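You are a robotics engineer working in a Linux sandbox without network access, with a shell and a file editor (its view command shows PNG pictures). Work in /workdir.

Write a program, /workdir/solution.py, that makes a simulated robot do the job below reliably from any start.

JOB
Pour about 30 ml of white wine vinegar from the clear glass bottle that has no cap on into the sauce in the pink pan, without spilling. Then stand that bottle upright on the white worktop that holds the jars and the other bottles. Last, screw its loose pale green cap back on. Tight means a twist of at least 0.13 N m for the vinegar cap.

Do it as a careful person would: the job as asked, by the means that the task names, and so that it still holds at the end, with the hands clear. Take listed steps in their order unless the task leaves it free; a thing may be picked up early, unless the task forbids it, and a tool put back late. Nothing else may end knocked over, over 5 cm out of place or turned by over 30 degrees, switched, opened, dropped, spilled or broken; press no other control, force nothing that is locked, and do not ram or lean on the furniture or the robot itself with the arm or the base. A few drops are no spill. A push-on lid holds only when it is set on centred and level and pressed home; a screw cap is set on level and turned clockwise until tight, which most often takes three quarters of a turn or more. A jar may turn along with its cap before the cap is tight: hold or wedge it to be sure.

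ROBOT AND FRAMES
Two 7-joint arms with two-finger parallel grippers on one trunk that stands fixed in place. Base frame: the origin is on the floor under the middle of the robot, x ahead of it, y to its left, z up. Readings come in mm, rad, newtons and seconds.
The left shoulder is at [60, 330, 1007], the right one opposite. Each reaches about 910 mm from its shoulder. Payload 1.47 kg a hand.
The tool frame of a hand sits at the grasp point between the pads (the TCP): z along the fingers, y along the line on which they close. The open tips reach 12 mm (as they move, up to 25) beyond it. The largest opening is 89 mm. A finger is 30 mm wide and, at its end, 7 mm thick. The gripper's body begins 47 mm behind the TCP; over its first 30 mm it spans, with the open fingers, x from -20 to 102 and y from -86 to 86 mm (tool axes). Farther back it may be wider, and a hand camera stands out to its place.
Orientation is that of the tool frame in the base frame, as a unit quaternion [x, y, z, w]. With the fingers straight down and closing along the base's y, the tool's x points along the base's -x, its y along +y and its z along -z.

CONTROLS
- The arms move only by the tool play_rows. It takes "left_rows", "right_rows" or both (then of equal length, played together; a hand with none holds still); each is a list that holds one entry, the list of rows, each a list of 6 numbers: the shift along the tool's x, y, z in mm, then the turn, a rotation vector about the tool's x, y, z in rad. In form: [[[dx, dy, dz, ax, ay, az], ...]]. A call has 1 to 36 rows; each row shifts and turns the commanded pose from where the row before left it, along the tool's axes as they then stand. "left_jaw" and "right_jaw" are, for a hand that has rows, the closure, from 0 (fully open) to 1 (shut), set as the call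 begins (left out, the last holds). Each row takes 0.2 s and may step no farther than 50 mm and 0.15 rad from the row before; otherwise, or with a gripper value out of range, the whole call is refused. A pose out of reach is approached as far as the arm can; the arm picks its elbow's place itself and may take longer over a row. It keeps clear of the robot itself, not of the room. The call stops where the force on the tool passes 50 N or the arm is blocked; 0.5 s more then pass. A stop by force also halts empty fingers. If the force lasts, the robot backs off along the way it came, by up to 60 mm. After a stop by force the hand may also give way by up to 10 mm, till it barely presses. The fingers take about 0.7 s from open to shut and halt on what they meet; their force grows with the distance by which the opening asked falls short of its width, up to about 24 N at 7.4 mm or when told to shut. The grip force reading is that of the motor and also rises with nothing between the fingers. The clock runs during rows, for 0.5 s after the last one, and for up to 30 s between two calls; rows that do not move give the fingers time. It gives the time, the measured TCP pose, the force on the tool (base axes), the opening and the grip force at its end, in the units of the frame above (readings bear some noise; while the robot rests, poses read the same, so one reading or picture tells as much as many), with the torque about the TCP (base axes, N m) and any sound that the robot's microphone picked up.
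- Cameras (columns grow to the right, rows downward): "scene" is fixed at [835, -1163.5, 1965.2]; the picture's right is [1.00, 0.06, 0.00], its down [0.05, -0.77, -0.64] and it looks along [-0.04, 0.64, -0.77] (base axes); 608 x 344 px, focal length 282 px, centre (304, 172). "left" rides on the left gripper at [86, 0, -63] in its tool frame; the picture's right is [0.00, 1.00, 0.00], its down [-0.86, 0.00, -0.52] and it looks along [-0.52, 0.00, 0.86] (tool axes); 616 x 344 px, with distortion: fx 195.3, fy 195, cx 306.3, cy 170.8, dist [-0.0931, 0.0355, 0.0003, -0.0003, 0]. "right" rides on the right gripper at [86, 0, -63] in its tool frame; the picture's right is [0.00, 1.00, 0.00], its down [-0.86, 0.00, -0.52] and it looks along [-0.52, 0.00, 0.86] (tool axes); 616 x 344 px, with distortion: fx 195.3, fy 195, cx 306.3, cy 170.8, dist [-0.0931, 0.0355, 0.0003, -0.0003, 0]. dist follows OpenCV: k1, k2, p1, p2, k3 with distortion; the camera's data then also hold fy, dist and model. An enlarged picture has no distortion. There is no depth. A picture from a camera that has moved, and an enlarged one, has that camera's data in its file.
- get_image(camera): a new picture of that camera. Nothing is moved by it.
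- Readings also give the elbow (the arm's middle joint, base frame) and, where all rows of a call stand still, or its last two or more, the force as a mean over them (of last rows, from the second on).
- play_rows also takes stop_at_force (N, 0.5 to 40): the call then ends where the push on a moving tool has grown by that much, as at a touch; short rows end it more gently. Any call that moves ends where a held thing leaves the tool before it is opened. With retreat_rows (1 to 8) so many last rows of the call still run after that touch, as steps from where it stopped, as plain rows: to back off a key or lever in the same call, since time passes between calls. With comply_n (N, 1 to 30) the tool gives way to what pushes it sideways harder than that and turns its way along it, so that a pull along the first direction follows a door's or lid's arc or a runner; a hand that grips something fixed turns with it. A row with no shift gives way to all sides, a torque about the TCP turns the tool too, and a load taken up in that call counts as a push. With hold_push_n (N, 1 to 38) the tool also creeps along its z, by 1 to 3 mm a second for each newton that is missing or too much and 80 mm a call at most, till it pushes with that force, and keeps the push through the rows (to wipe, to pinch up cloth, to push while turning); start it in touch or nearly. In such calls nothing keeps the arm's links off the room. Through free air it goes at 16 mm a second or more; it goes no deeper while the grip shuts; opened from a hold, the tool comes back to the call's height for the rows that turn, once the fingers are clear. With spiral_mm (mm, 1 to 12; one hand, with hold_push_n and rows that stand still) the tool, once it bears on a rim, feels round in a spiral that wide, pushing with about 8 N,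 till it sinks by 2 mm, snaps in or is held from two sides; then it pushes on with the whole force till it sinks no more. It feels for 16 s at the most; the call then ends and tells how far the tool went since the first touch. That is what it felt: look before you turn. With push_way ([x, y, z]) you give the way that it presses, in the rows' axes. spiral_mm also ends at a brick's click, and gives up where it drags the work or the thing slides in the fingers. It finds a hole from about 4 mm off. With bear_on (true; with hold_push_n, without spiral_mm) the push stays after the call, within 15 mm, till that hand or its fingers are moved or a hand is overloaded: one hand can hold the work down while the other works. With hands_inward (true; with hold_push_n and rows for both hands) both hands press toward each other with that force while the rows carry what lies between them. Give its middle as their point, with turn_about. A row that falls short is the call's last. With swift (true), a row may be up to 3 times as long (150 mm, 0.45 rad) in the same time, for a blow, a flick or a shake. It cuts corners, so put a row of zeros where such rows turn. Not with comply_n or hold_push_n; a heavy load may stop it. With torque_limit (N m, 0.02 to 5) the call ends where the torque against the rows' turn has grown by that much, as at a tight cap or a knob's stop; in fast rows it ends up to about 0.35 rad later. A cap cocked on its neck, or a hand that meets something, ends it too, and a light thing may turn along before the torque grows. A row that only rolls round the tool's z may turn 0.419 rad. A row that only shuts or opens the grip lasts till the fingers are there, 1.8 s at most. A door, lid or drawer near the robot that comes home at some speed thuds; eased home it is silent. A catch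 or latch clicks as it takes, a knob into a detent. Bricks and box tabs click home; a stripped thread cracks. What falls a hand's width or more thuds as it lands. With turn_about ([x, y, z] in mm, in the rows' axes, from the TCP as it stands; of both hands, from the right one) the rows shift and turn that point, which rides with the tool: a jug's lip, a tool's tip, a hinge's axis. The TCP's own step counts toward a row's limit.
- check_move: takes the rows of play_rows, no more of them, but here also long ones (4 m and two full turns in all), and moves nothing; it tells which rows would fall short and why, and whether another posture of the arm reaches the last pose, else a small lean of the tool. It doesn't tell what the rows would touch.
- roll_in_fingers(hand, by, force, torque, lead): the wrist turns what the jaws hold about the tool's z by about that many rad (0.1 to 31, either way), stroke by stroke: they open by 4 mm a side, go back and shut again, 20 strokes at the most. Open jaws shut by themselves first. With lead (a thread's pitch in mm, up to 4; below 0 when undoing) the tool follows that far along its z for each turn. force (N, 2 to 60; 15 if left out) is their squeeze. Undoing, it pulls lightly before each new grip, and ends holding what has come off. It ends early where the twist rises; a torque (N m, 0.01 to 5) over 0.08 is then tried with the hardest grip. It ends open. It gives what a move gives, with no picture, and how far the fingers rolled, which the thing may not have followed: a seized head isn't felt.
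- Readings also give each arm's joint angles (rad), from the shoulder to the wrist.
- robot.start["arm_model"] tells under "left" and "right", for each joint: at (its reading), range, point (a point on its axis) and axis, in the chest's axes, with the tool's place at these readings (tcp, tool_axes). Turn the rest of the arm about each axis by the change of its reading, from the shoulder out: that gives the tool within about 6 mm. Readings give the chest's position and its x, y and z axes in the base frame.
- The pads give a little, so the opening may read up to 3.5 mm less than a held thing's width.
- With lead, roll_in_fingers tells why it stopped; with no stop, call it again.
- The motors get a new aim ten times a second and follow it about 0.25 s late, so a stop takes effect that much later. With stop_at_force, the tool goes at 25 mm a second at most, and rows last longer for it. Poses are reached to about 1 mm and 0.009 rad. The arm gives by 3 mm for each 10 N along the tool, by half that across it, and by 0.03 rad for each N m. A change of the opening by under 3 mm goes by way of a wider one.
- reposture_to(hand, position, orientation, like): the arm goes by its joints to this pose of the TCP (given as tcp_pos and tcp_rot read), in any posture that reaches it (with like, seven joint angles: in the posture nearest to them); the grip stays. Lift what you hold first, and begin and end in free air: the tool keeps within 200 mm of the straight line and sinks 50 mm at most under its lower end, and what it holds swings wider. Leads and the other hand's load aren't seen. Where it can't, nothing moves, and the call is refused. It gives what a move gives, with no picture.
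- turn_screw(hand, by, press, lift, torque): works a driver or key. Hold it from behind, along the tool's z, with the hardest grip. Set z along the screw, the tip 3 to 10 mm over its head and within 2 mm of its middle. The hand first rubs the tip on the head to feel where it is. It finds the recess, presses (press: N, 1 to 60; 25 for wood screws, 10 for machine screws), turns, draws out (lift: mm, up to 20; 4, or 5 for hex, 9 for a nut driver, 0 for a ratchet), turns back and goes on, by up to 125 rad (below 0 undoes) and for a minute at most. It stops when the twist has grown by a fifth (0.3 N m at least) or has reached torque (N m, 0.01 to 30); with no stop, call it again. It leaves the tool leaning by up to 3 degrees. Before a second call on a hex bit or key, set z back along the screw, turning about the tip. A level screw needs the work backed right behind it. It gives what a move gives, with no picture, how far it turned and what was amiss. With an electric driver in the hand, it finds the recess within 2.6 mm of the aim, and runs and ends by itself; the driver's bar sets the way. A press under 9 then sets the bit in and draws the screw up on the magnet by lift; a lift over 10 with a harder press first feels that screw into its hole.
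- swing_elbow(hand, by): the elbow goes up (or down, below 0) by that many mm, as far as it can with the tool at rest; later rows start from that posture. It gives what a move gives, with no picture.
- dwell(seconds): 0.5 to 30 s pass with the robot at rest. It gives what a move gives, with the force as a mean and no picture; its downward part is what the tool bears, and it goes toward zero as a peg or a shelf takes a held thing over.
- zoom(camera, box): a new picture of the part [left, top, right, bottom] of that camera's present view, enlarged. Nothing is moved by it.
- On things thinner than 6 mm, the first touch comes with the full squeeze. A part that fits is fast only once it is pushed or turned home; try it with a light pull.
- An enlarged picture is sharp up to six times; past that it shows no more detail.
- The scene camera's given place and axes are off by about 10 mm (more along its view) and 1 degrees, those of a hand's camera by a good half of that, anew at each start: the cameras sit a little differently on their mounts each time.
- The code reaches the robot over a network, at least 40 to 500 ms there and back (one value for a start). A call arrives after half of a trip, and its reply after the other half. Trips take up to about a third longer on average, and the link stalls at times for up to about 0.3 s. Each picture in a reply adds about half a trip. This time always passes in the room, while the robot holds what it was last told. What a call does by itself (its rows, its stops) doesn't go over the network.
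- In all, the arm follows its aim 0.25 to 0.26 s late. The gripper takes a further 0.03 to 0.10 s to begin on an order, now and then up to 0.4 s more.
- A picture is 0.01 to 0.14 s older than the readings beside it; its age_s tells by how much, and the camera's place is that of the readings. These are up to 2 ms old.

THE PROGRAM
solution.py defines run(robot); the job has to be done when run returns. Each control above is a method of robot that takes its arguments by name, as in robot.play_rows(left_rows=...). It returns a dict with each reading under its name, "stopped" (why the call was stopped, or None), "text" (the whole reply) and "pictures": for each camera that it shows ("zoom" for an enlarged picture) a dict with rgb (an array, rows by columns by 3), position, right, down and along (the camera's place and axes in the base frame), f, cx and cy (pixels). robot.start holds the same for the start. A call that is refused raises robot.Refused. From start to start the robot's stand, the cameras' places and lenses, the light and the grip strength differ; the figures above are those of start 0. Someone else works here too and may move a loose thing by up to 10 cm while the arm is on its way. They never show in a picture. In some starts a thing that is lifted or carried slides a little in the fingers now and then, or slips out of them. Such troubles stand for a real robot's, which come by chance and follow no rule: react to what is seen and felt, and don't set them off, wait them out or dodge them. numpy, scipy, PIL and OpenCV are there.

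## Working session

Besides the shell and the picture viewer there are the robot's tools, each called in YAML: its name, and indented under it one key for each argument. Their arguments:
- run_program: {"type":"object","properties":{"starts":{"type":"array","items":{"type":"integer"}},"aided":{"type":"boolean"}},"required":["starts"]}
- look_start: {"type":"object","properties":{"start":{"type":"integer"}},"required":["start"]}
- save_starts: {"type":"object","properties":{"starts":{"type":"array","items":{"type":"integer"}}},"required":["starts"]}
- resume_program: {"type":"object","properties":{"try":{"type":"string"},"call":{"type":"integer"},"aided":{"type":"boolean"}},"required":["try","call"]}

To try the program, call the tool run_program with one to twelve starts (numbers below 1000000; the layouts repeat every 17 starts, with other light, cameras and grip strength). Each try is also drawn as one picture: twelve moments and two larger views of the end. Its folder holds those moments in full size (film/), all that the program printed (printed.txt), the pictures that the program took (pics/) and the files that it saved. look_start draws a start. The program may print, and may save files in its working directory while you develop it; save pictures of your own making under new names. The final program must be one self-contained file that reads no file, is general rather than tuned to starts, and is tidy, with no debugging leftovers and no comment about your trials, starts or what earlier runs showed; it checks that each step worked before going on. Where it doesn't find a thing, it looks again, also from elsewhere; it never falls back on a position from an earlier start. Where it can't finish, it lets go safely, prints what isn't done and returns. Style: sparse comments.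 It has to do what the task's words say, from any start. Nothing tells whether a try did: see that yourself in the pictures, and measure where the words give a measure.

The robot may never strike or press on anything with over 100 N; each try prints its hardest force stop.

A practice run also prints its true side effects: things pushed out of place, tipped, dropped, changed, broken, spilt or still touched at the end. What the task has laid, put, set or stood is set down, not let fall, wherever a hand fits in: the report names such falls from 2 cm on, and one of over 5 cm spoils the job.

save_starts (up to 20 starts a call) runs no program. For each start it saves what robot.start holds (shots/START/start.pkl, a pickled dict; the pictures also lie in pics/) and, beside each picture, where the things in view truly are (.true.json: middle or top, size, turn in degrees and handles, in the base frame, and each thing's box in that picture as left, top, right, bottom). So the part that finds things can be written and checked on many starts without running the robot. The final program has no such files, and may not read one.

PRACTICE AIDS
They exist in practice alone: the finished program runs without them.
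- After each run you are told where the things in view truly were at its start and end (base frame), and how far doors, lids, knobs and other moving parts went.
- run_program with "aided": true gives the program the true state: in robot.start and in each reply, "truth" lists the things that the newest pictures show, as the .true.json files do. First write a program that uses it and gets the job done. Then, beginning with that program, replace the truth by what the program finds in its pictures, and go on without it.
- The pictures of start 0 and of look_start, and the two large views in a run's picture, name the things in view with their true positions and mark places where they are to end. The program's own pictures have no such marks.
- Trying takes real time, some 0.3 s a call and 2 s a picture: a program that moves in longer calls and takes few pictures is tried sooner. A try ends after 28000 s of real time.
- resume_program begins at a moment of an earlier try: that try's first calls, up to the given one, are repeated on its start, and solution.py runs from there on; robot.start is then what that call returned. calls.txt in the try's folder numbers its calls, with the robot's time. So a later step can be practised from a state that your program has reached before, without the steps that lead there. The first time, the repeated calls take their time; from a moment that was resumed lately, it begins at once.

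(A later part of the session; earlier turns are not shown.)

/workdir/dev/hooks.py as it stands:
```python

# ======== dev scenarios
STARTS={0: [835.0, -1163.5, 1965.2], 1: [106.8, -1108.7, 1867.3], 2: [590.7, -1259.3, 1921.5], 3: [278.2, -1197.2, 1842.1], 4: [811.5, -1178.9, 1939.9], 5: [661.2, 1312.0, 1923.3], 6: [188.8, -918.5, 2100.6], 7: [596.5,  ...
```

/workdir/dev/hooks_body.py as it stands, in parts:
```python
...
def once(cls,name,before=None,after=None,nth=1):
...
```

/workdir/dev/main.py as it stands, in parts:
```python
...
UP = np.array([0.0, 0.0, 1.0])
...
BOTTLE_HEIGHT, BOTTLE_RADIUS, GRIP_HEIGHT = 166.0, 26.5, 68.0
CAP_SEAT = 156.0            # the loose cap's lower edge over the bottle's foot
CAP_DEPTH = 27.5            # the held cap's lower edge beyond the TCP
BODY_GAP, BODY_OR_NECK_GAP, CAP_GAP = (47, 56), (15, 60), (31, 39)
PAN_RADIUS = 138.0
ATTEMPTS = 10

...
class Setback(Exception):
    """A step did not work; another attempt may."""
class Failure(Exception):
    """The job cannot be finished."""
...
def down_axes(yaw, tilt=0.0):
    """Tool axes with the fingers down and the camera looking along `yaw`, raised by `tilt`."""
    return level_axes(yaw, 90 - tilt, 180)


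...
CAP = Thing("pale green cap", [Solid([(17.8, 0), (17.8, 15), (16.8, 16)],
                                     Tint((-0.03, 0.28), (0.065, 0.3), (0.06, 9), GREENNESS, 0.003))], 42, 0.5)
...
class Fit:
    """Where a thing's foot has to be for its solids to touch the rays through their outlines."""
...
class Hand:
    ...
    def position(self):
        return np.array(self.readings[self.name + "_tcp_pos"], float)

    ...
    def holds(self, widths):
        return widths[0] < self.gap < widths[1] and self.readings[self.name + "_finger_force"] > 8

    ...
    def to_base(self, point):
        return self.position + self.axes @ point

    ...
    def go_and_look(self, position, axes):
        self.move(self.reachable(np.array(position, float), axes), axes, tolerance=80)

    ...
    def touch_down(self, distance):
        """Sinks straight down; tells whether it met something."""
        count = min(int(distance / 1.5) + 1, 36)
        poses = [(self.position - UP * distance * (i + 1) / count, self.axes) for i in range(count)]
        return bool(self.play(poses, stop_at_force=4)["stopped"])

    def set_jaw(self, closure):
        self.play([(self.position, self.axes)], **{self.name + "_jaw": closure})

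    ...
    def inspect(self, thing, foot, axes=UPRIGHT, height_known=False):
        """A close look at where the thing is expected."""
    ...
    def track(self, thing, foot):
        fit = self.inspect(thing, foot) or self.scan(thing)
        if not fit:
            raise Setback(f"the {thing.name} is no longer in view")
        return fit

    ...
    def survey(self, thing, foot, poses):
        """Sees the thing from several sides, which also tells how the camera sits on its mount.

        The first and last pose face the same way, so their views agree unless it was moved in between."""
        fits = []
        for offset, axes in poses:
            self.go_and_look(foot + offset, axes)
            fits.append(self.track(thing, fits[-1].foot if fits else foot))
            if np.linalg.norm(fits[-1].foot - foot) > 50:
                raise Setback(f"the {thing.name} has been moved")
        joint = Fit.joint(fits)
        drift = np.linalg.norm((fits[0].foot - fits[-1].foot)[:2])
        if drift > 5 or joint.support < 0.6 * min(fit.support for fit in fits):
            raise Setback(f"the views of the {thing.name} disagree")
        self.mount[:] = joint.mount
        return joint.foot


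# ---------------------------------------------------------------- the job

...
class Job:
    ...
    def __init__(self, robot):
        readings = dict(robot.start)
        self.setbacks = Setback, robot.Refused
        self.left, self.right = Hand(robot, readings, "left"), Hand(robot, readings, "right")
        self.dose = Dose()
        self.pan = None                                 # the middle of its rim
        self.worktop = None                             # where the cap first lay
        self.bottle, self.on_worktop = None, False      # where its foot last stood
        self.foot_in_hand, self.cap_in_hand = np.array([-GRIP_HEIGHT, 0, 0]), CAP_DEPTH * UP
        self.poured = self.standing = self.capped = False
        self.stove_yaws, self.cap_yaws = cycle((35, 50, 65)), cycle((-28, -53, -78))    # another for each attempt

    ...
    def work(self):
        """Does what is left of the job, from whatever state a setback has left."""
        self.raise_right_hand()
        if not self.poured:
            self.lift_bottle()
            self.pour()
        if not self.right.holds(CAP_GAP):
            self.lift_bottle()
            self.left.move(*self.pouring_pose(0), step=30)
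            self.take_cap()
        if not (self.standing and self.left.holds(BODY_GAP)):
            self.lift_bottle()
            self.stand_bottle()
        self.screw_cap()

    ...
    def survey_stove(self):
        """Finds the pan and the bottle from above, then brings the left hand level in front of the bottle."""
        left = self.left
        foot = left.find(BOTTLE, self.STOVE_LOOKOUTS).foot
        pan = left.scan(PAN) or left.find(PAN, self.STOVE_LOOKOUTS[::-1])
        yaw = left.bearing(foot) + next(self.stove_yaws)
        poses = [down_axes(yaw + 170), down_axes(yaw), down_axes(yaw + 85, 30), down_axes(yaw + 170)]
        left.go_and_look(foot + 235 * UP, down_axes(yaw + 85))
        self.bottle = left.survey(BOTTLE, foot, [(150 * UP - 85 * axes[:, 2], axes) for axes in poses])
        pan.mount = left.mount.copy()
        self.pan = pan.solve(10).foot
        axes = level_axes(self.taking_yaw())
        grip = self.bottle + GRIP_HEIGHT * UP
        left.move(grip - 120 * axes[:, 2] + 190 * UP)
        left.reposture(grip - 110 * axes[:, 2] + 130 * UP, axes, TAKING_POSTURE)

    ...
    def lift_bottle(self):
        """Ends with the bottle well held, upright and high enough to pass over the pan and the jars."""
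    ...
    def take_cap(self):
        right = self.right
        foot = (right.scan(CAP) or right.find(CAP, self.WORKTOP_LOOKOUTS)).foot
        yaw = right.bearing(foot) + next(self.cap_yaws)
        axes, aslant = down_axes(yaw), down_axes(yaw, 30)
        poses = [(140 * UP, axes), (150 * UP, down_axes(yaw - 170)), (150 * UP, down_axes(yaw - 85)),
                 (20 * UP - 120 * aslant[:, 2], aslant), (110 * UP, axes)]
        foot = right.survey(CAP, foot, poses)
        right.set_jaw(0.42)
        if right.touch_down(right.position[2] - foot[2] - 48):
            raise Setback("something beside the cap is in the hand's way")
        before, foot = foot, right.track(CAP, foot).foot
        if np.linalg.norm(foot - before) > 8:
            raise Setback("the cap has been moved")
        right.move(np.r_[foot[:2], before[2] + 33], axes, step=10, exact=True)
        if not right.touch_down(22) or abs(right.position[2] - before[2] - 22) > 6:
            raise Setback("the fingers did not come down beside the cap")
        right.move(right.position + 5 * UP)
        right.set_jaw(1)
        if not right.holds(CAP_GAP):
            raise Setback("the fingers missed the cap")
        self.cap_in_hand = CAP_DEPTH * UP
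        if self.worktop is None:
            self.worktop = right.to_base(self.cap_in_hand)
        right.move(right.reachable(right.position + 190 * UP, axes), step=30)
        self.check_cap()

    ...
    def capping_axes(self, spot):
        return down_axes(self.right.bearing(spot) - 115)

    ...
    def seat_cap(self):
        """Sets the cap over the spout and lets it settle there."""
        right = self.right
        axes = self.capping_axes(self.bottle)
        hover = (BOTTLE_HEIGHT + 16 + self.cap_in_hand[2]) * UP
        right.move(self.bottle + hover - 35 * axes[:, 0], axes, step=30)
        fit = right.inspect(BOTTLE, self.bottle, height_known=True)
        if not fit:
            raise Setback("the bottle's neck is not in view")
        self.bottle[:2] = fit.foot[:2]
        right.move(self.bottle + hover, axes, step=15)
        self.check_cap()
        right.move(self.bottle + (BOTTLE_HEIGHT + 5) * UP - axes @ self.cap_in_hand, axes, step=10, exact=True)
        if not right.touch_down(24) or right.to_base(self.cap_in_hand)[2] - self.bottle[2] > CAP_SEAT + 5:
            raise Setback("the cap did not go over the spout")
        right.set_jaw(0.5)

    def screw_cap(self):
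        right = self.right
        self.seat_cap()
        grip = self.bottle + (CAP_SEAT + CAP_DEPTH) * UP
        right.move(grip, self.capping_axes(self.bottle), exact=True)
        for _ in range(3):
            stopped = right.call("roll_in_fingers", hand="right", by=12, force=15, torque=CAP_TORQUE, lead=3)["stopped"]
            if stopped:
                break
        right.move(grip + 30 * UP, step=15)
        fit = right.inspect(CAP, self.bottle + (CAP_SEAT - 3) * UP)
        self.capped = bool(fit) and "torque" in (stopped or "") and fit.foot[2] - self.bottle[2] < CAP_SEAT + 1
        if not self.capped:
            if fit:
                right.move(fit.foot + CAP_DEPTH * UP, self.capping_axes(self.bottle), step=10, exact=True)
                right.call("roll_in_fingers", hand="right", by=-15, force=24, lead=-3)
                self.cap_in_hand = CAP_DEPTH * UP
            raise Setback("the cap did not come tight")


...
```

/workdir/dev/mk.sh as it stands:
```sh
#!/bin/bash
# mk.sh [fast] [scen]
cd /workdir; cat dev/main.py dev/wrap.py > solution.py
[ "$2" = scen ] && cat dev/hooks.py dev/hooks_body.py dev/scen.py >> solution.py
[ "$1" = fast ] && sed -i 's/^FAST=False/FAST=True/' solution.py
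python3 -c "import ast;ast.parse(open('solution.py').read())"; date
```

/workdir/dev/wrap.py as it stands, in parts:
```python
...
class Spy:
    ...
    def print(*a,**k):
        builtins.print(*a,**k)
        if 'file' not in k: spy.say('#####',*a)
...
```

```bash
cd /workdir; awk '/Poured/{f=1} f' runs/016_start9/log.txt | grep -v ' pic ' | sed 's/take_cap>//; s/go_and_look>//' | cut -c1-190 | head -72
```

```text
##### Poured about 31 ml.
110 266.8 pour>turn_upright>tilt_to l [ 662.   272.4 1114.8] tilt 0.44 51.8 20.6 [ 1.   0.1 -0.6  2.1 -1.9  1.1  2.3]  
      open vinegar bottle [ 663.9  275.8 1046.8] sup 0.70 tool [-68.   -1.8   4. ] err [ 0.4  2.2 -0.2] tilt 0 1.4s
112 269.8 move l [ 660.7  271.2 1113.1]  51.8 20.8 [ 1.   0.1 -0.6  2.1 -1.9  1.1  2.3]  
      pale green cap [669.  -44.6 913.2] sup 1.08 tool [-180.5 -105.4  255.6] err [4.  4.4 3.2] tilt 0 0.7s
115 274.4 survey>move r [ 635.2  -59.6 1052.5]  88.8 0.1 [ 0.5  0.7 -0.2  0.9  0.1  1.6 -2.7]  
      pale green cap [669.8 -46.4 911.5] sup 1.10 tool [-33.9  14.3 141.1] err [4.8 2.6 1.5] tilt 0 1.2s
117 283.3 survey>move r [ 631.1  -62.2 1063.4]  88.8 0.1 [ 0.7  0.7 -0.6  0.8  0.4  1.7  0.2]  
      pale green cap [657.3 -52.2 898.5] sup 0.81 tool [ 27.8  -6.4 164.8] err [ -7.7  -3.2 -11.5] tilt 0 0.7s
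119 288.6 survey>move r [ 631.3  -61.9 1063.2]  88.8 0.1 [ 0.6  0.7 -0.4  0.9  0.2  1.7 -1.3]  
      pale green cap [668.5 -53.1 911.3] sup 1.06 tool [  7.9  37.2 151.9] err [ 3.5 -4.1  1.3] tilt 0 0.7s
121 294.2 survey>move r [ 608.1  -42.3 1037.2]  88.8 0.1 [ 0.8  0.2 -0.3  1.8 -0.4  0.8 -2.3]  
      pale green cap [668.4 -46.9 914. ] sup 1.09 tool [  9.9  -1.6 136.9] err [3.4 2.1 4. ] tilt 0 1.3s
123 298.0 survey>move r [ 649.2  -53.5 1023.7]  88.8 0.1 [ 0.5  0.7 -0.2  0.8  0.1  1.6 -2.7]  
      pale green cap [669.8 -47.2 911.8] sup 1.10 tool [-20.5   7.1 111.8] err [4.8 1.8 1.8] tilt 0 1.2s
##### Setback: the views of the pale green cap disagree
125 303.3 raise_right_hand>move r [ 596.4  -78.7 1125.1]  88.8 0.0 [ 0.6  0.5 -0.3  0.8  0.1  1.8 -2.7]  
126 306.9 raise_right_hand>move r [ 429.1 -247.9 1180.6]  88.8 0.1 [ 0.6 -0.3 -0.3  1.7 -0.1  1.7 -2.8]  
      open vinegar bottle [ 663.7  275.9 1044.6] sup 0.68 tool [-68.2  -1.9   4. ] err [ 0.4  2.6 -0.4] tilt 0 1.4s
128 309.9 move l [ 660.9  271.5 1113.1]  51.8 20.8 [ 1.   0.1 -0.6  2.1 -1.9  1.1  2.3]  
      pale green cap [668.5 -44.9 912.8] sup 0.81 tool [-238.2  204.   268.2] err [3.5 4.1 2.8] tilt 0 0.8s
131 315.2 survey>move r [ 636.3  -59.8 1051.7]  88.8 0.0 [ 0.5  0.7 -0.2  0.8  0.1  1.6 -2.3]  
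      pale green cap [670.6 -48.5 911.4] sup 1.10 tool [-25.   26.9 140.1] err [5.6 0.5 1.4] tilt 0 0.8s
133 323.8 survey>move r [ 631.4  -62.3 1061.7]  88.8 0.0 [ 0.8  0.7 -0.7  0.9  0.4  1.7  0.6]  
      pale green cap [660.5 -49.8 910.1] sup 0.52 tool [ 23.9 -20.  151.7] err [-4.5 -0.8  0.1] tilt 0 0.7s
135 329.0 survey>move r [ 631.7  -61.7 1062.9]  88.8 0.0 [ 0.7  0.7 -0.5  0.8  0.3  1.7 -0.9]  
      pale green cap [666.6 -53.8 911.5] sup 1.01 tool [ 21.1  29.2 151.3] err [ 1.6 -4.8  1.5] tilt 0 0.7s
137 334.4 survey>move r [ 615.3  -17.7 1037.6]  88.8 0.0 [ 1.   0.4 -0.4  1.5 -0.4  1.1 -1.9]  
      pale green cap [669.3 -48.  914.1] sup 1.08 tool [  8.6  -1.5 137.9] err [4.3 1.  4.1] tilt 0 1.2s
139 338.2 survey>move r [ 648.4  -54.  1022.5]  88.8 0.0 [ 0.6  0.7 -0.3  0.9  0.2  1.6 -2.3]  
      pale green cap [670.7 -48.8 911.4] sup 1.10 tool [-17.7  14.4 111.1] err [5.7 0.2 1.4] tilt 0 1.3s
   SURVEY [665.8 -49.  911.4] err [ 0.8 -0.   1.4] tilt 0 [-1.8 -3.6 -1.9 -0.  -3.8  0.2]
141 342.6 set_jaw r [ 648.5  -54.4 1022.5]  51.4 0.0 [ 0.6  0.7 -0.3  0.9  0.2  1.6 -2.3]  
142 350.7 touch_down r [648.9 -54.3 957.2]  51.4 0.0 [ 0.6  0.7 -0.3  1.1  0.2  1.4 -2.3]  
      pale green cap [665.5 -49.8 911.4] sup 1.10 tool [-12.8  11.6  45.8] err [ 0.5 -0.8  1.4] tilt 0 1.5s
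144 354.3 move r [666.3 -49.6 944.7]  51.4 0.1 [ 0.6  0.8 -0.3  1.   0.2  1.4 -2.3]  
145 356.4 touch_down r [666.9 -49.8 941.5]  51.4 0.0 [ 0.6  0.8 -0.3  1.   0.2  1.4 -2.3]  ['stopped in row 6 (right hand): the force on the tool changed by as much as was asked; the command
##### Setback: the fingers did not come down beside the cap
146 360.3 raise_right_hand>move r [ 596.4  -82.  1125.2]  51.4 0.0 [ 0.6  0.5 -0.3  0.9  0.1  1.8 -2.3]  
147 361.7 raise_right_hand>set_jaw r [ 596.6  -81.9 1124.8]  88.9 0.1 [ 0.6  0.5 -0.3  0.9  0.1  1.8 -2.3]  
148 364.6 raise_right_hand>move r [ 430.4 -251.5 1178.9]  88.9 0.0 [ 0.6 -0.3 -0.3  1.7 -0.1  1.7 -2.8]  
      open vinegar bottle [ 664.1  275.3 1045.4] sup 0.77 tool [-67.9  -1.9   4.8] err [ 0.8  2.7 -0.6] tilt 0 1.4s
150 367.5 move l [ 661.   271.4 1113.3]  51.8 20.8 [ 1.   0.1 -0.6  2.1 -1.9  1.1  2.3]  
      pale green cap [665.  -48.1 911.9] sup 0.80 tool [-234.1  202.4  267.4] err [-0.   0.9  1.9] tilt 0 1.1s
      pale green cap NONE
154 373.3 find>move r [ 499.7  -89.9 1170.3]  88.9 0.0 [ 0.7  0.  -0.2  1.5 -0.1  1.5 -2.5]  
      pale green cap [664.7 -48.3 911.8] sup 1.10 tool [-113.8   56.3  282.2] err [-0.3  0.7  1.8] tilt 0 0.7s
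157 378.1 survey>move r [ 637.6  -60.7 1052.6]  88.9 0.1 [ 0.6  0.7 -0.2  0.9  0.1  1.6 -1.8]  
      pale green cap [665.9 -49.  910.9] sup 1.09 tool [ -8.2  28.8 141.8] err [ 0.9 -0.   0.9] tilt 0 0.8s
159 386.7 survey>move r [ 632.7  -62.8 1061.3]  88.9 0.0 [ 0.7  0.7 -0.7  0.8  0.4  1.7  1. ]  
      pale green cap [665.9 -48.9 910.8] sup 0.86 tool [ 14.7 -33.3 150.4] err [0.9 0.1 0.8] tilt 0 0.8s
161 392.1 survey>move r [ 631.7  -63.5 1061. ]  88.9 0.0 [ 0.7  0.7 -0.5  0.9  0.3  1.6 -0.4]  
      pale green cap [665.8 -49.6 910.4] sup 0.91 tool [ 34.7  11.5 150.7] err [ 0.8 -0.6  0.4] tilt 0 0.8s
163 397.6 survey>move r [ 628.2   -0.3 1036.2]  88.9 0.1 [ 0.9  0.7 -0.3  0.9 -0.3  1.5 -1.6]  
      pale green cap [665.  -48.4 911.4] sup 1.09 tool [  9.1   0.4 138.4] err [0.  0.6 1.4] tilt 0 1.1s
165 401.4 survey>move r [ 650.9  -54.4 1022.7]  88.9 0.0 [ 0.5  0.7 -0.2  0.8  0.1  1.6 -1.8]  
      pale green cap [665.7 -49.3 911.2] sup 1.09 tool [ -4.6  14.8 111.5] err [ 0.7 -0.3  1.2] tilt 0 0.8s
   SURVEY [665.8 -49.2 910.1] err [ 0.8 -0.2  0.1] tilt 0 [-1.8 -4.1 -0.7  0.  -3.8  0.8]
167 405.0 set_jaw r [ 651.   -54.5 1022.7]  51.7 0.0 [ 0.5  0.7 -0.2  0.8  0.1  1.6 -1.8]  
168 413.1 touch_down r [651.3 -55.4 957.4]  51.7 0.0 [ 0.5  0.7 -0.2  1.1  0.1  1.4 -1.8]  
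      pale green cap [665.5 -49.7 910.2] sup 1.02 tool [-3.9 14.7 47.2] err [ 0.5 -0.7  0.2] tilt 0 0.9s
170 416.1 move r [665.9 -49.6 943.8]  51.7 0.0 [ 0.5  0.8 -0.2  1.   0.1  1.4 -1.8]  
171 418.0 touch_down r [665.9 -49.7 941.8]  51.7 0.1 [ 0.5  0.8 -0.2  1.   0.1  1.4 -1.8]  ['stopped in row 5 (right hand): the force on the tool changed by as much as was asked; the command
##### Setback: the fingers did not come down beside the cap
172 421.9 raise_right_hand>move r [ 598.6  -81.3 1124.6]  51.7 0.0 [ 0.5  0.5 -0.1  0.9  0.1  1.8 -1.8]  
173 423.3 raise_right_hand>set_jaw r [ 597.2  -81.2 1124.2]  88.8 0.1 [ 0.5  0.5 -0.1  0.9  0.1  1.7 -1.8]  
174 426.3 raise_right_hand>move r [ 429.9 -250.3 1181.2]  88.8 0.0 [ 0.4 -0.3 -0.2  1.7 -0.   1.7 -2.9]  
      open vinegar bottle [ 663.8  276.2 1044.8] sup 0.68 tool [-68.   -2.    4.5] err [ 0.5  3.2 -0.2] tilt 0 1.4s
176 429.3 move l [ 661.1  272.1 1112.8]  51.0 20.6 [ 1.   0.1 -0.6  2.1 -1.9  1.1  2.3]  
      pale green cap [664.9 -48.6 911.1] sup 0.79 tool [-235.1  202.8  268.7] err [-0.1  0.4  1.1] tilt 0 0.4s
      pale green cap NONE
180 434.8 find>move r [ 501.2  -90.6 1170.6]  88.8 0.0 [ 0.5  0.   0.   1.5 -0.1  1.5 -2.5]  
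```

```bash
cd /workdir; python3 - <<'E'
import glob,re,numpy as np
rows=[]
for f in sorted(glob.glob('runs/01[2-6]_*/log.txt')):
    L=[l for l in open(f).read().split('\n') if ' pic ' not in l]
    for i,l in enumerate(L):
        if re.search(r'\d lift_bottle>move l',l) and 'set_jaw' in L[i-1]:
            g=lambda s:(float(s.split()[1]),[np.array(x.split(),float) for x in re.findall(r'\[([-\d\. ]+)\]',s)[:2]],re.search(r'\]\s+([\d\.]+) ([\d\.]+)',s).groups())
            t0,(p0,j0),(gap0,f0)=g(L[i-1]); t1,(p1,j1),(gap1,f1)=g(l)
            m=re.search(r'tool \[\s*([-\d\.]+)',L[i+1]); 
            rows.append((f[5:-8],round(t1-t0,1),f0,gap1,m.group(1) if m else '-',np.abs(j1-j0).max().round(1),(j1-j0).round(1)))
for r in sorted(rows,key=lambda r:r[5]): print(*r)
E
```

```text
016_start5 2.2 26.7 51.9 -67.9 0.2 [ 0.2 -0.2 -0.2  0.  -0.1  0.1 -0.2]
016_start2 2.5 28.0 52.2 -68.8 0.3 [ 0.2 -0.3 -0.2 -0.1 -0.1  0.2 -0.2]
016_start3 2.3 27.6 50.5 -68.7 0.3 [ 0.2 -0.3 -0.3  0.  -0.1  0.1 -0.3]
016_start9 2.5 20.9 51.8 -68.5 0.4 [ 0.  -0.4  0.  -0.1  0.1  0.  -0.4]
012_start10 2.2 27.6 51.9 -66. 0.5 [ 0.  -0.5  0.2  0.  -0.3  0.4 -0.3]
014_start7 2.5 21.1 51.4 -65.5 0.5 [ 0.  -0.5  0.1 -0.1 -0.3  0.5 -0.3]
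015_start44 2.6 28.3 51.8 -66.3 0.5 [ 0.  -0.5  0.1 -0.1 -0.3  0.5 -0.3]
015_start55 2.2 28.2 19.4 - 0.5 [ 0.  -0.5  0.1 -0.1 -0.3  0.5 -0.3]
015_start55 2.2 27.7 51.0 -67.7 0.5 [ 0.1 -0.5  0.1 -0.1 -0.3  0.4 -0.3]
016_start6 2.2 28.1 51.0 -67.2 0.5 [ 0.4 -0.5 -0.3 -0.1 -0.3  0.5 -0.2]
016_start7 2.6 20.5 32.7 - 0.5 [-0.1 -0.4  0.  -0.1  0.1 -0.1 -0.5]
016_start7 3.0 20.7 0.0 - 0.5 [ 0.  -0.4  0.   0.   0.1 -0.2 -0.5]
016_start7 2.6 21.1 50.8 -67.8 0.5 [ 0.  -0.4 -0.  -0.1  0.1 -0.2 -0.5]
012_start17 2.2 28.0 50.9 -66.9 0.6 [ 0.5  0.  -0.6  0.  -0.1  0.1 -0.2]
012_start23 2.4 27.8 50.8 -65.1 0.6 [ 0.6 -0.1 -0.6  0.  -0.1  0.1 -0.3]
012_start4 2.4 26.2 51.7 -65.8 0.6 [-0.1 -0.6  0.2 -0.1 -0.3  0.6 -0.3]
014_start11 2.2 27.4 51.4 -66.9 0.6 [ 0.2 -0.6  0.   0.  -0.3  0.6 -0.3]
014_start18 2.2 27.0 50.4 -73.4 0.6 [ 0.  -0.5  0.2  0.  -0.3  0.6 -0.3]
014_start21 2.2 27.8 51.6 -66.2 0.6 [ 0.  -0.6  0.2 -0.1 -0.3  0.6 -0.3]
014_start22 2.6 28.0 52.2 -67.1 0.6 [ 0.6 -0.2 -0.6  0.  -0.1  0.2 -0.2]
014_start24 2.5 28.0 51.5 -67.6 0.6 [ 0.  -0.5  0.2  0.  -0.3  0.6 -0.3]
015_start40 2.2 21.0 50.7 -66.5 0.6 [ 0.6  0.  -0.6  0.  -0.1  0.1 -0.4]
015_start41 2.2 25.7 50.8 -68.3 0.6 [-0.1 -0.6  0.3 -0.1 -0.3  0.6 -0.2]
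015_start43 2.3 22.1 50.8 -63.7 0.6 [ 0.6  0.1 -0.6  0.   0.   0.1 -0.3]
015_start52 2.2 27.8 51.1 -67.9 0.6 [-0.1 -0.5  0.2  0.  -0.3  0.6 -0.3]
015_start54 2.3 25.8 50.8 -71.4 0.6 [ 0.5  0.  -0.6  0.  -0.1  0.1 -0.3]
016_start0 2.2 23.6 50.6 -66.4 0.6 [ 0.5  0.  -0.6 -0.1  0.   0.1 -0.4]
016_start1 2.2 23.0 32.9 - 0.6 [ 0.1 -0.6 -0.1 -0.1 -0.3  0.6 -0.2]
016_start1 2.2 22.6 32.6 - 0.6 [ 0.2 -0.6 -0.1 -0.1 -0.3  0.6 -0.2]
016_start1 2.2 23.0 50.9 -66.7 0.6 [ 0.2 -0.6 -0.1 -0.1 -0.3  0.6 -0.2]
016_start4 2.4 25.5 19.6 - 0.6 [-0.2 -0.6  0.5 -0.1 -0.3  0.6 -0.3]
016_start4 2.4 25.3 50.9 -67.9 0.6 [-0.1 -0.5  0.3 -0.1 -0.3  0.6 -0.3]
012_start12 2.4 27.7 51.4 -66.2 0.7 [ 0.3 -0.7 -0.1 -0.1 -0.3  0.7 -0.2]
012_start14 2.2 22.1 51.9 -67. 0.7 [ 0.3 -0.7 -0.1 -0.1 -0.3  0.7 -0.2]
012_start17 2.2 27.8 50.9 -101.1 0.7 [ 0.6  0.  -0.7  0.   0.   0.  -0.3]
012_start25 2.5 27.7 52.1 -68.2 0.7 [ 0.3 -0.7 -0.1 -0.1 -0.3  0.7 -0.2]
012_start34 2.2 21.7 50.6 -68.8 0.7 [ 0.6  0.1 -0.7  0.   0.   0.  -0.4]
014_start13 2.3 28.0 52.0 -68.2 0.7 [ 0.3 -0.7 -0.1 -0.1 -0.3  0.7 -0.2]
014_start15 2.4 24.1 52.1 -67.3 0.7 [ 0.3 -0.7 -0.1  0.  -0.3  0.6 -0.2]
014_start16 2.2 27.8 52.1 -66.1 0.7 [ 0.3 -0.7 -0.1 -0.1 -0.3  0.7 -0.2]
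014_start19 2.3 26.9 0.0 - 0.7 [ 0.3 -0.7 -0.1 -0.1 -0.3  0.7 -0.2]
014_start19 2.3 27.6 50.6 -66.6 0.7 [ 0.3 -0.7 -0.1 -0.1 -0.3  0.7 -0.2]
014_start20 2.3 20.7 50.9 -69.2 0.7 [ 0.6  0.  -0.7  0.   0.   0.  -0.4]
014_start26 2.5 28.3 51.0 -66.3 0.7 [ 0.6  0.1 -0.7  0.   0.   0.  -0.3]
015_start42 2.3 24.8 52.1 -66.1 0.7 [ 0.3 -0.7 -0.1 -0.1 -0.3  0.7 -0.2]
015_start45 2.2 28.3 51.9 -67.4 0.7 [ 0.3 -0.7 -0.1 -0.1 -0.3  0.7 -0.2]
015_start46 2.4 21.7 51.4 -66.4 0.7 [ 0.7 -0.2 -0.6  0.  -0.1  0.2 -0.2]
015_start47 2.7 26.5 52.0 -66.5 0.7 [ 0.3 -0.7 -0.1 -0.1 -0.3  0.7 -0.2]
015_start51 2.2 27.7 50.8 -67.6 0.7 [ 0.6  0.1 -0.7  0.   0.   0.  -0.3]
015_start54 2.3 25.2 50.8 -91. 0.7 [ 0.6  0.1 -0.7  0.   0.   0.  -0.3]
016_start0 2.3 23.3 50.6 -92.2 0.7 [ 0.6  0.1 -0.7 -0.1  0.1  0.  -0.4]
016_start8 2.3 23.1 52.0 -67.4 0.7 [ 0.7  0.  -0.7  0.  -0.1  0.  -0.3]
```

```bash
cd /workdir; python3 - <<'E'
s=open('dev/main.py').read()
def rep(a,b,n=1):
    global s
    assert s.count(a)==n,(a,s.count(a)); s=s.replace(a,b)
rep('''        The first and last pose face the same way, so their views agree unless it was moved in between."""
        fits = []
        for offset, axes in poses:
            self.go_and_look(foot + offset, axes)
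            fits.append(self.track(thing, fits[-1].foot if fits else foot))
            if np.linalg.norm(fits[-1].foot - foot) > 50:
                raise Setback(f"the {thing.name} has been moved")
        joint = Fit.joint(fits)
        drift = np.linalg.norm((fits[0].foot - fits[-1].foot)[:2])
        if drift > 5 or joint.support < 0.6 * min(fit.support for fit in fits):
            raise Setback(f"the views of the {thing.name} disagree")
        self.mount[:] = joint.mount
        return joint.foot
''','''        The first and last pose face the same way, so their views agree unless it was moved in between.
        One of the other views may be left out, in case something hides the thing there."""
        fits = []
        for offset, axes in poses:
            self.go_and_look(foot + offset, axes)
            fits.append(self.inspect(thing, fits[0].foot) if fits else self.track(thing, foot))
        if not fits[-1] or np.linalg.norm((fits[0].foot - fits[-1].foot)[:2]) > 5:
            raise Setback(f"the {thing.name} has been moved")
        for left_out in (None, *range(1, len(fits) - 1)):
            chosen = [fit for index, fit in enumerate(fits) if index != left_out]
            joint = all(chosen) and Fit.joint(chosen)
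            if joint and joint.support > 0.6 * min(fit.support for fit in chosen):
                self.mount[:] = joint.mount
                return joint.foot
        raise Setback(f"the views of the {thing.name} disagree")
''')
rep('''        poses = [down_axes(yaw + 170), down_axes(yaw), down_axes(yaw + 85, 30), down_axes(yaw + 170)]
''','''        poses = [down_axes(yaw + aside, tilt) for aside, tilt in ((170, 0), (85, 0), (0, 0), (85, 30), (170, 0))]
''')
rep('''        foot = right.survey(CAP, foot, poses)
        right.set_jaw(0.42)
''','''        foot = right.survey(CAP, foot, poses)
        right.go_and_look(foot + 110 * UP, axes)
        right.set_jaw(0.42)
''')
rep('''        if not right.touch_down(22) or abs(right.position[2] - before[2] - 22) > 6:
            raise Setback("the fingers did not come down beside the cap")
        right.move(right.position + 5 * UP)
        right.set_jaw(1)
''','''        if not right.touch_down(22) or not 16 < right.position[2] - before[2] < 33:
            raise Setback("the fingers did not come down beside the cap")
        height = np.clip(before[2] + 31 - right.position[2], 0, 5)      # clear of the worktop, if that is what they met
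        right.move(right.position + height * UP)
        right.set_jaw(1)
''')
rep('''            self.worktop = right.to_base(self.cap_in_hand)
''','''            self.worktop = before
''')
rep("self.poured = self.standing = self.capped = False","self.poured = self.standing = self.cap_on_neck = self.capped = False")
rep("        if not self.right.holds(CAP_GAP):\n            self.lift_bottle()","        if not (self.right.holds(CAP_GAP) or self.cap_on_neck):\n            self.lift_bottle()")
rep('''        right.set_jaw(0.5)

    def screw_cap(self):
        right = self.right
        self.seat_cap()
        grip = self.bottle + (CAP_SEAT + CAP_DEPTH) * UP
        right.move(grip, self.capping_axes(self.bottle), exact=True)
''','''        right.set_jaw(0.5)

    def screw_cap(self):
        right = self.right
        if self.cap_on_neck:
            right.move(self.bottle + (BOTTLE_HEIGHT + 50) * UP, self.capping_axes(self.bottle))
        else:
            self.seat_cap()
        self.cap_on_neck = True
        grip, axes = self.bottle + (CAP_SEAT + CAP_DEPTH) * UP, self.capping_axes(self.bottle)
        right.move(grip, axes, step=10, exact=True)
''')
rep('''        if not self.capped:
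            if fit:
                right.move(fit.foot + CAP_DEPTH * UP, self.capping_axes(self.bottle), step=10, exact=True)
                right.call("roll_in_fingers", hand="right", by=-15, force=24, lead=-3)
                self.cap_in_hand = CAP_DEPTH * UP
            raise Setback("the cap did not come tight")
''','''        if self.capped:
            return
        if fit:
            right.move(fit.foot + CAP_DEPTH * UP, axes, step=10, exact=True)
            right.call("roll_in_fingers", hand="right", by=-15, force=24, lead=-3)
        self.cap_on_neck, self.cap_in_hand = bool(fit) and not right.holds(CAP_GAP), CAP_DEPTH * UP
        raise Setback("the cap did not come tight")
''')
rep("ATTEMPTS = 10","ATTEMPTS = 14")
open('dev/main.py','w').write(s)
E
cat >> dev/hooks_body.py <<'E'
def fake_slip(n):
    def hook(spy,job):
        def boom(self):
            orig=Job.bottle_sits_well; k=[0]
            def f(self):
                k[0]+=1
                if k[0]==2: Job.bottle_sits_well=orig
                return False
            Job.bottle_sits_well=f
        once(Job,'check_bottle',before=boom,nth=n)
    return hook
slip3,slip5,slip7,slip8=map(fake_slip,(3,5,7,8))
def drop_cap(height):
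    def hook(spy,job):
        orig=Hand.move; done=[0]
        def move(self,position,*a,**k):
            if not done[0] and self.name=='right' and self.holds(CAP_GAP):
                done[0]=1; orig(self,self.position+height*UP,step=20); self.set_jaw(.3); self.set_jaw(1)
            return orig(self,position,*a,**k)
        Hand.move=move
    return hook
drop25,drop60,drop150=map(drop_cap,(25,60,150))
def bad_seat(spy,job):
    def before(self):
        orig=Job.check_cap
        def f(self):
            orig(self); self.cap_in_hand=self.cap_in_hand+[11,0,0]; Job.check_cap=orig
        Job.check_cap=f
    once(Job,'seat_cap',before=before)
def not_tight(spy,job):
    orig=Hand.call; n=[0]
    def call(self,control,**k):
        r=orig(self,control,**k)
        if control=='roll_in_fingers' and not n[0]: n[0]=1; r=dict(r,stopped='fake')
        return r
    Hand.call=call
def give_up(spy,job):
    def before(self): raise Failure('fake')
    once(Job,'seat_cap',before=before)
E
cat > dev/scen.py <<'E'
SCEN={
 9:dict(cap=((85,0),-28)),
 0:dict(cap=((70,30),),hook='slip3'),
 1:dict(hook='slip5'),
 2:dict(hook='slip7'),
 3:dict(hook='slip8'),
 4:dict(hook='drop25'),
 5:dict(hook='drop60'),
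 6:dict(hook='drop150'),
 7:dict(hook='bad_seat'),
 8:dict(hook='not_tight'),
 10:dict(hook='give_up'),
}
E
dev/mk.sh fast scen
```

```text
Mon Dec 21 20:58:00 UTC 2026
```

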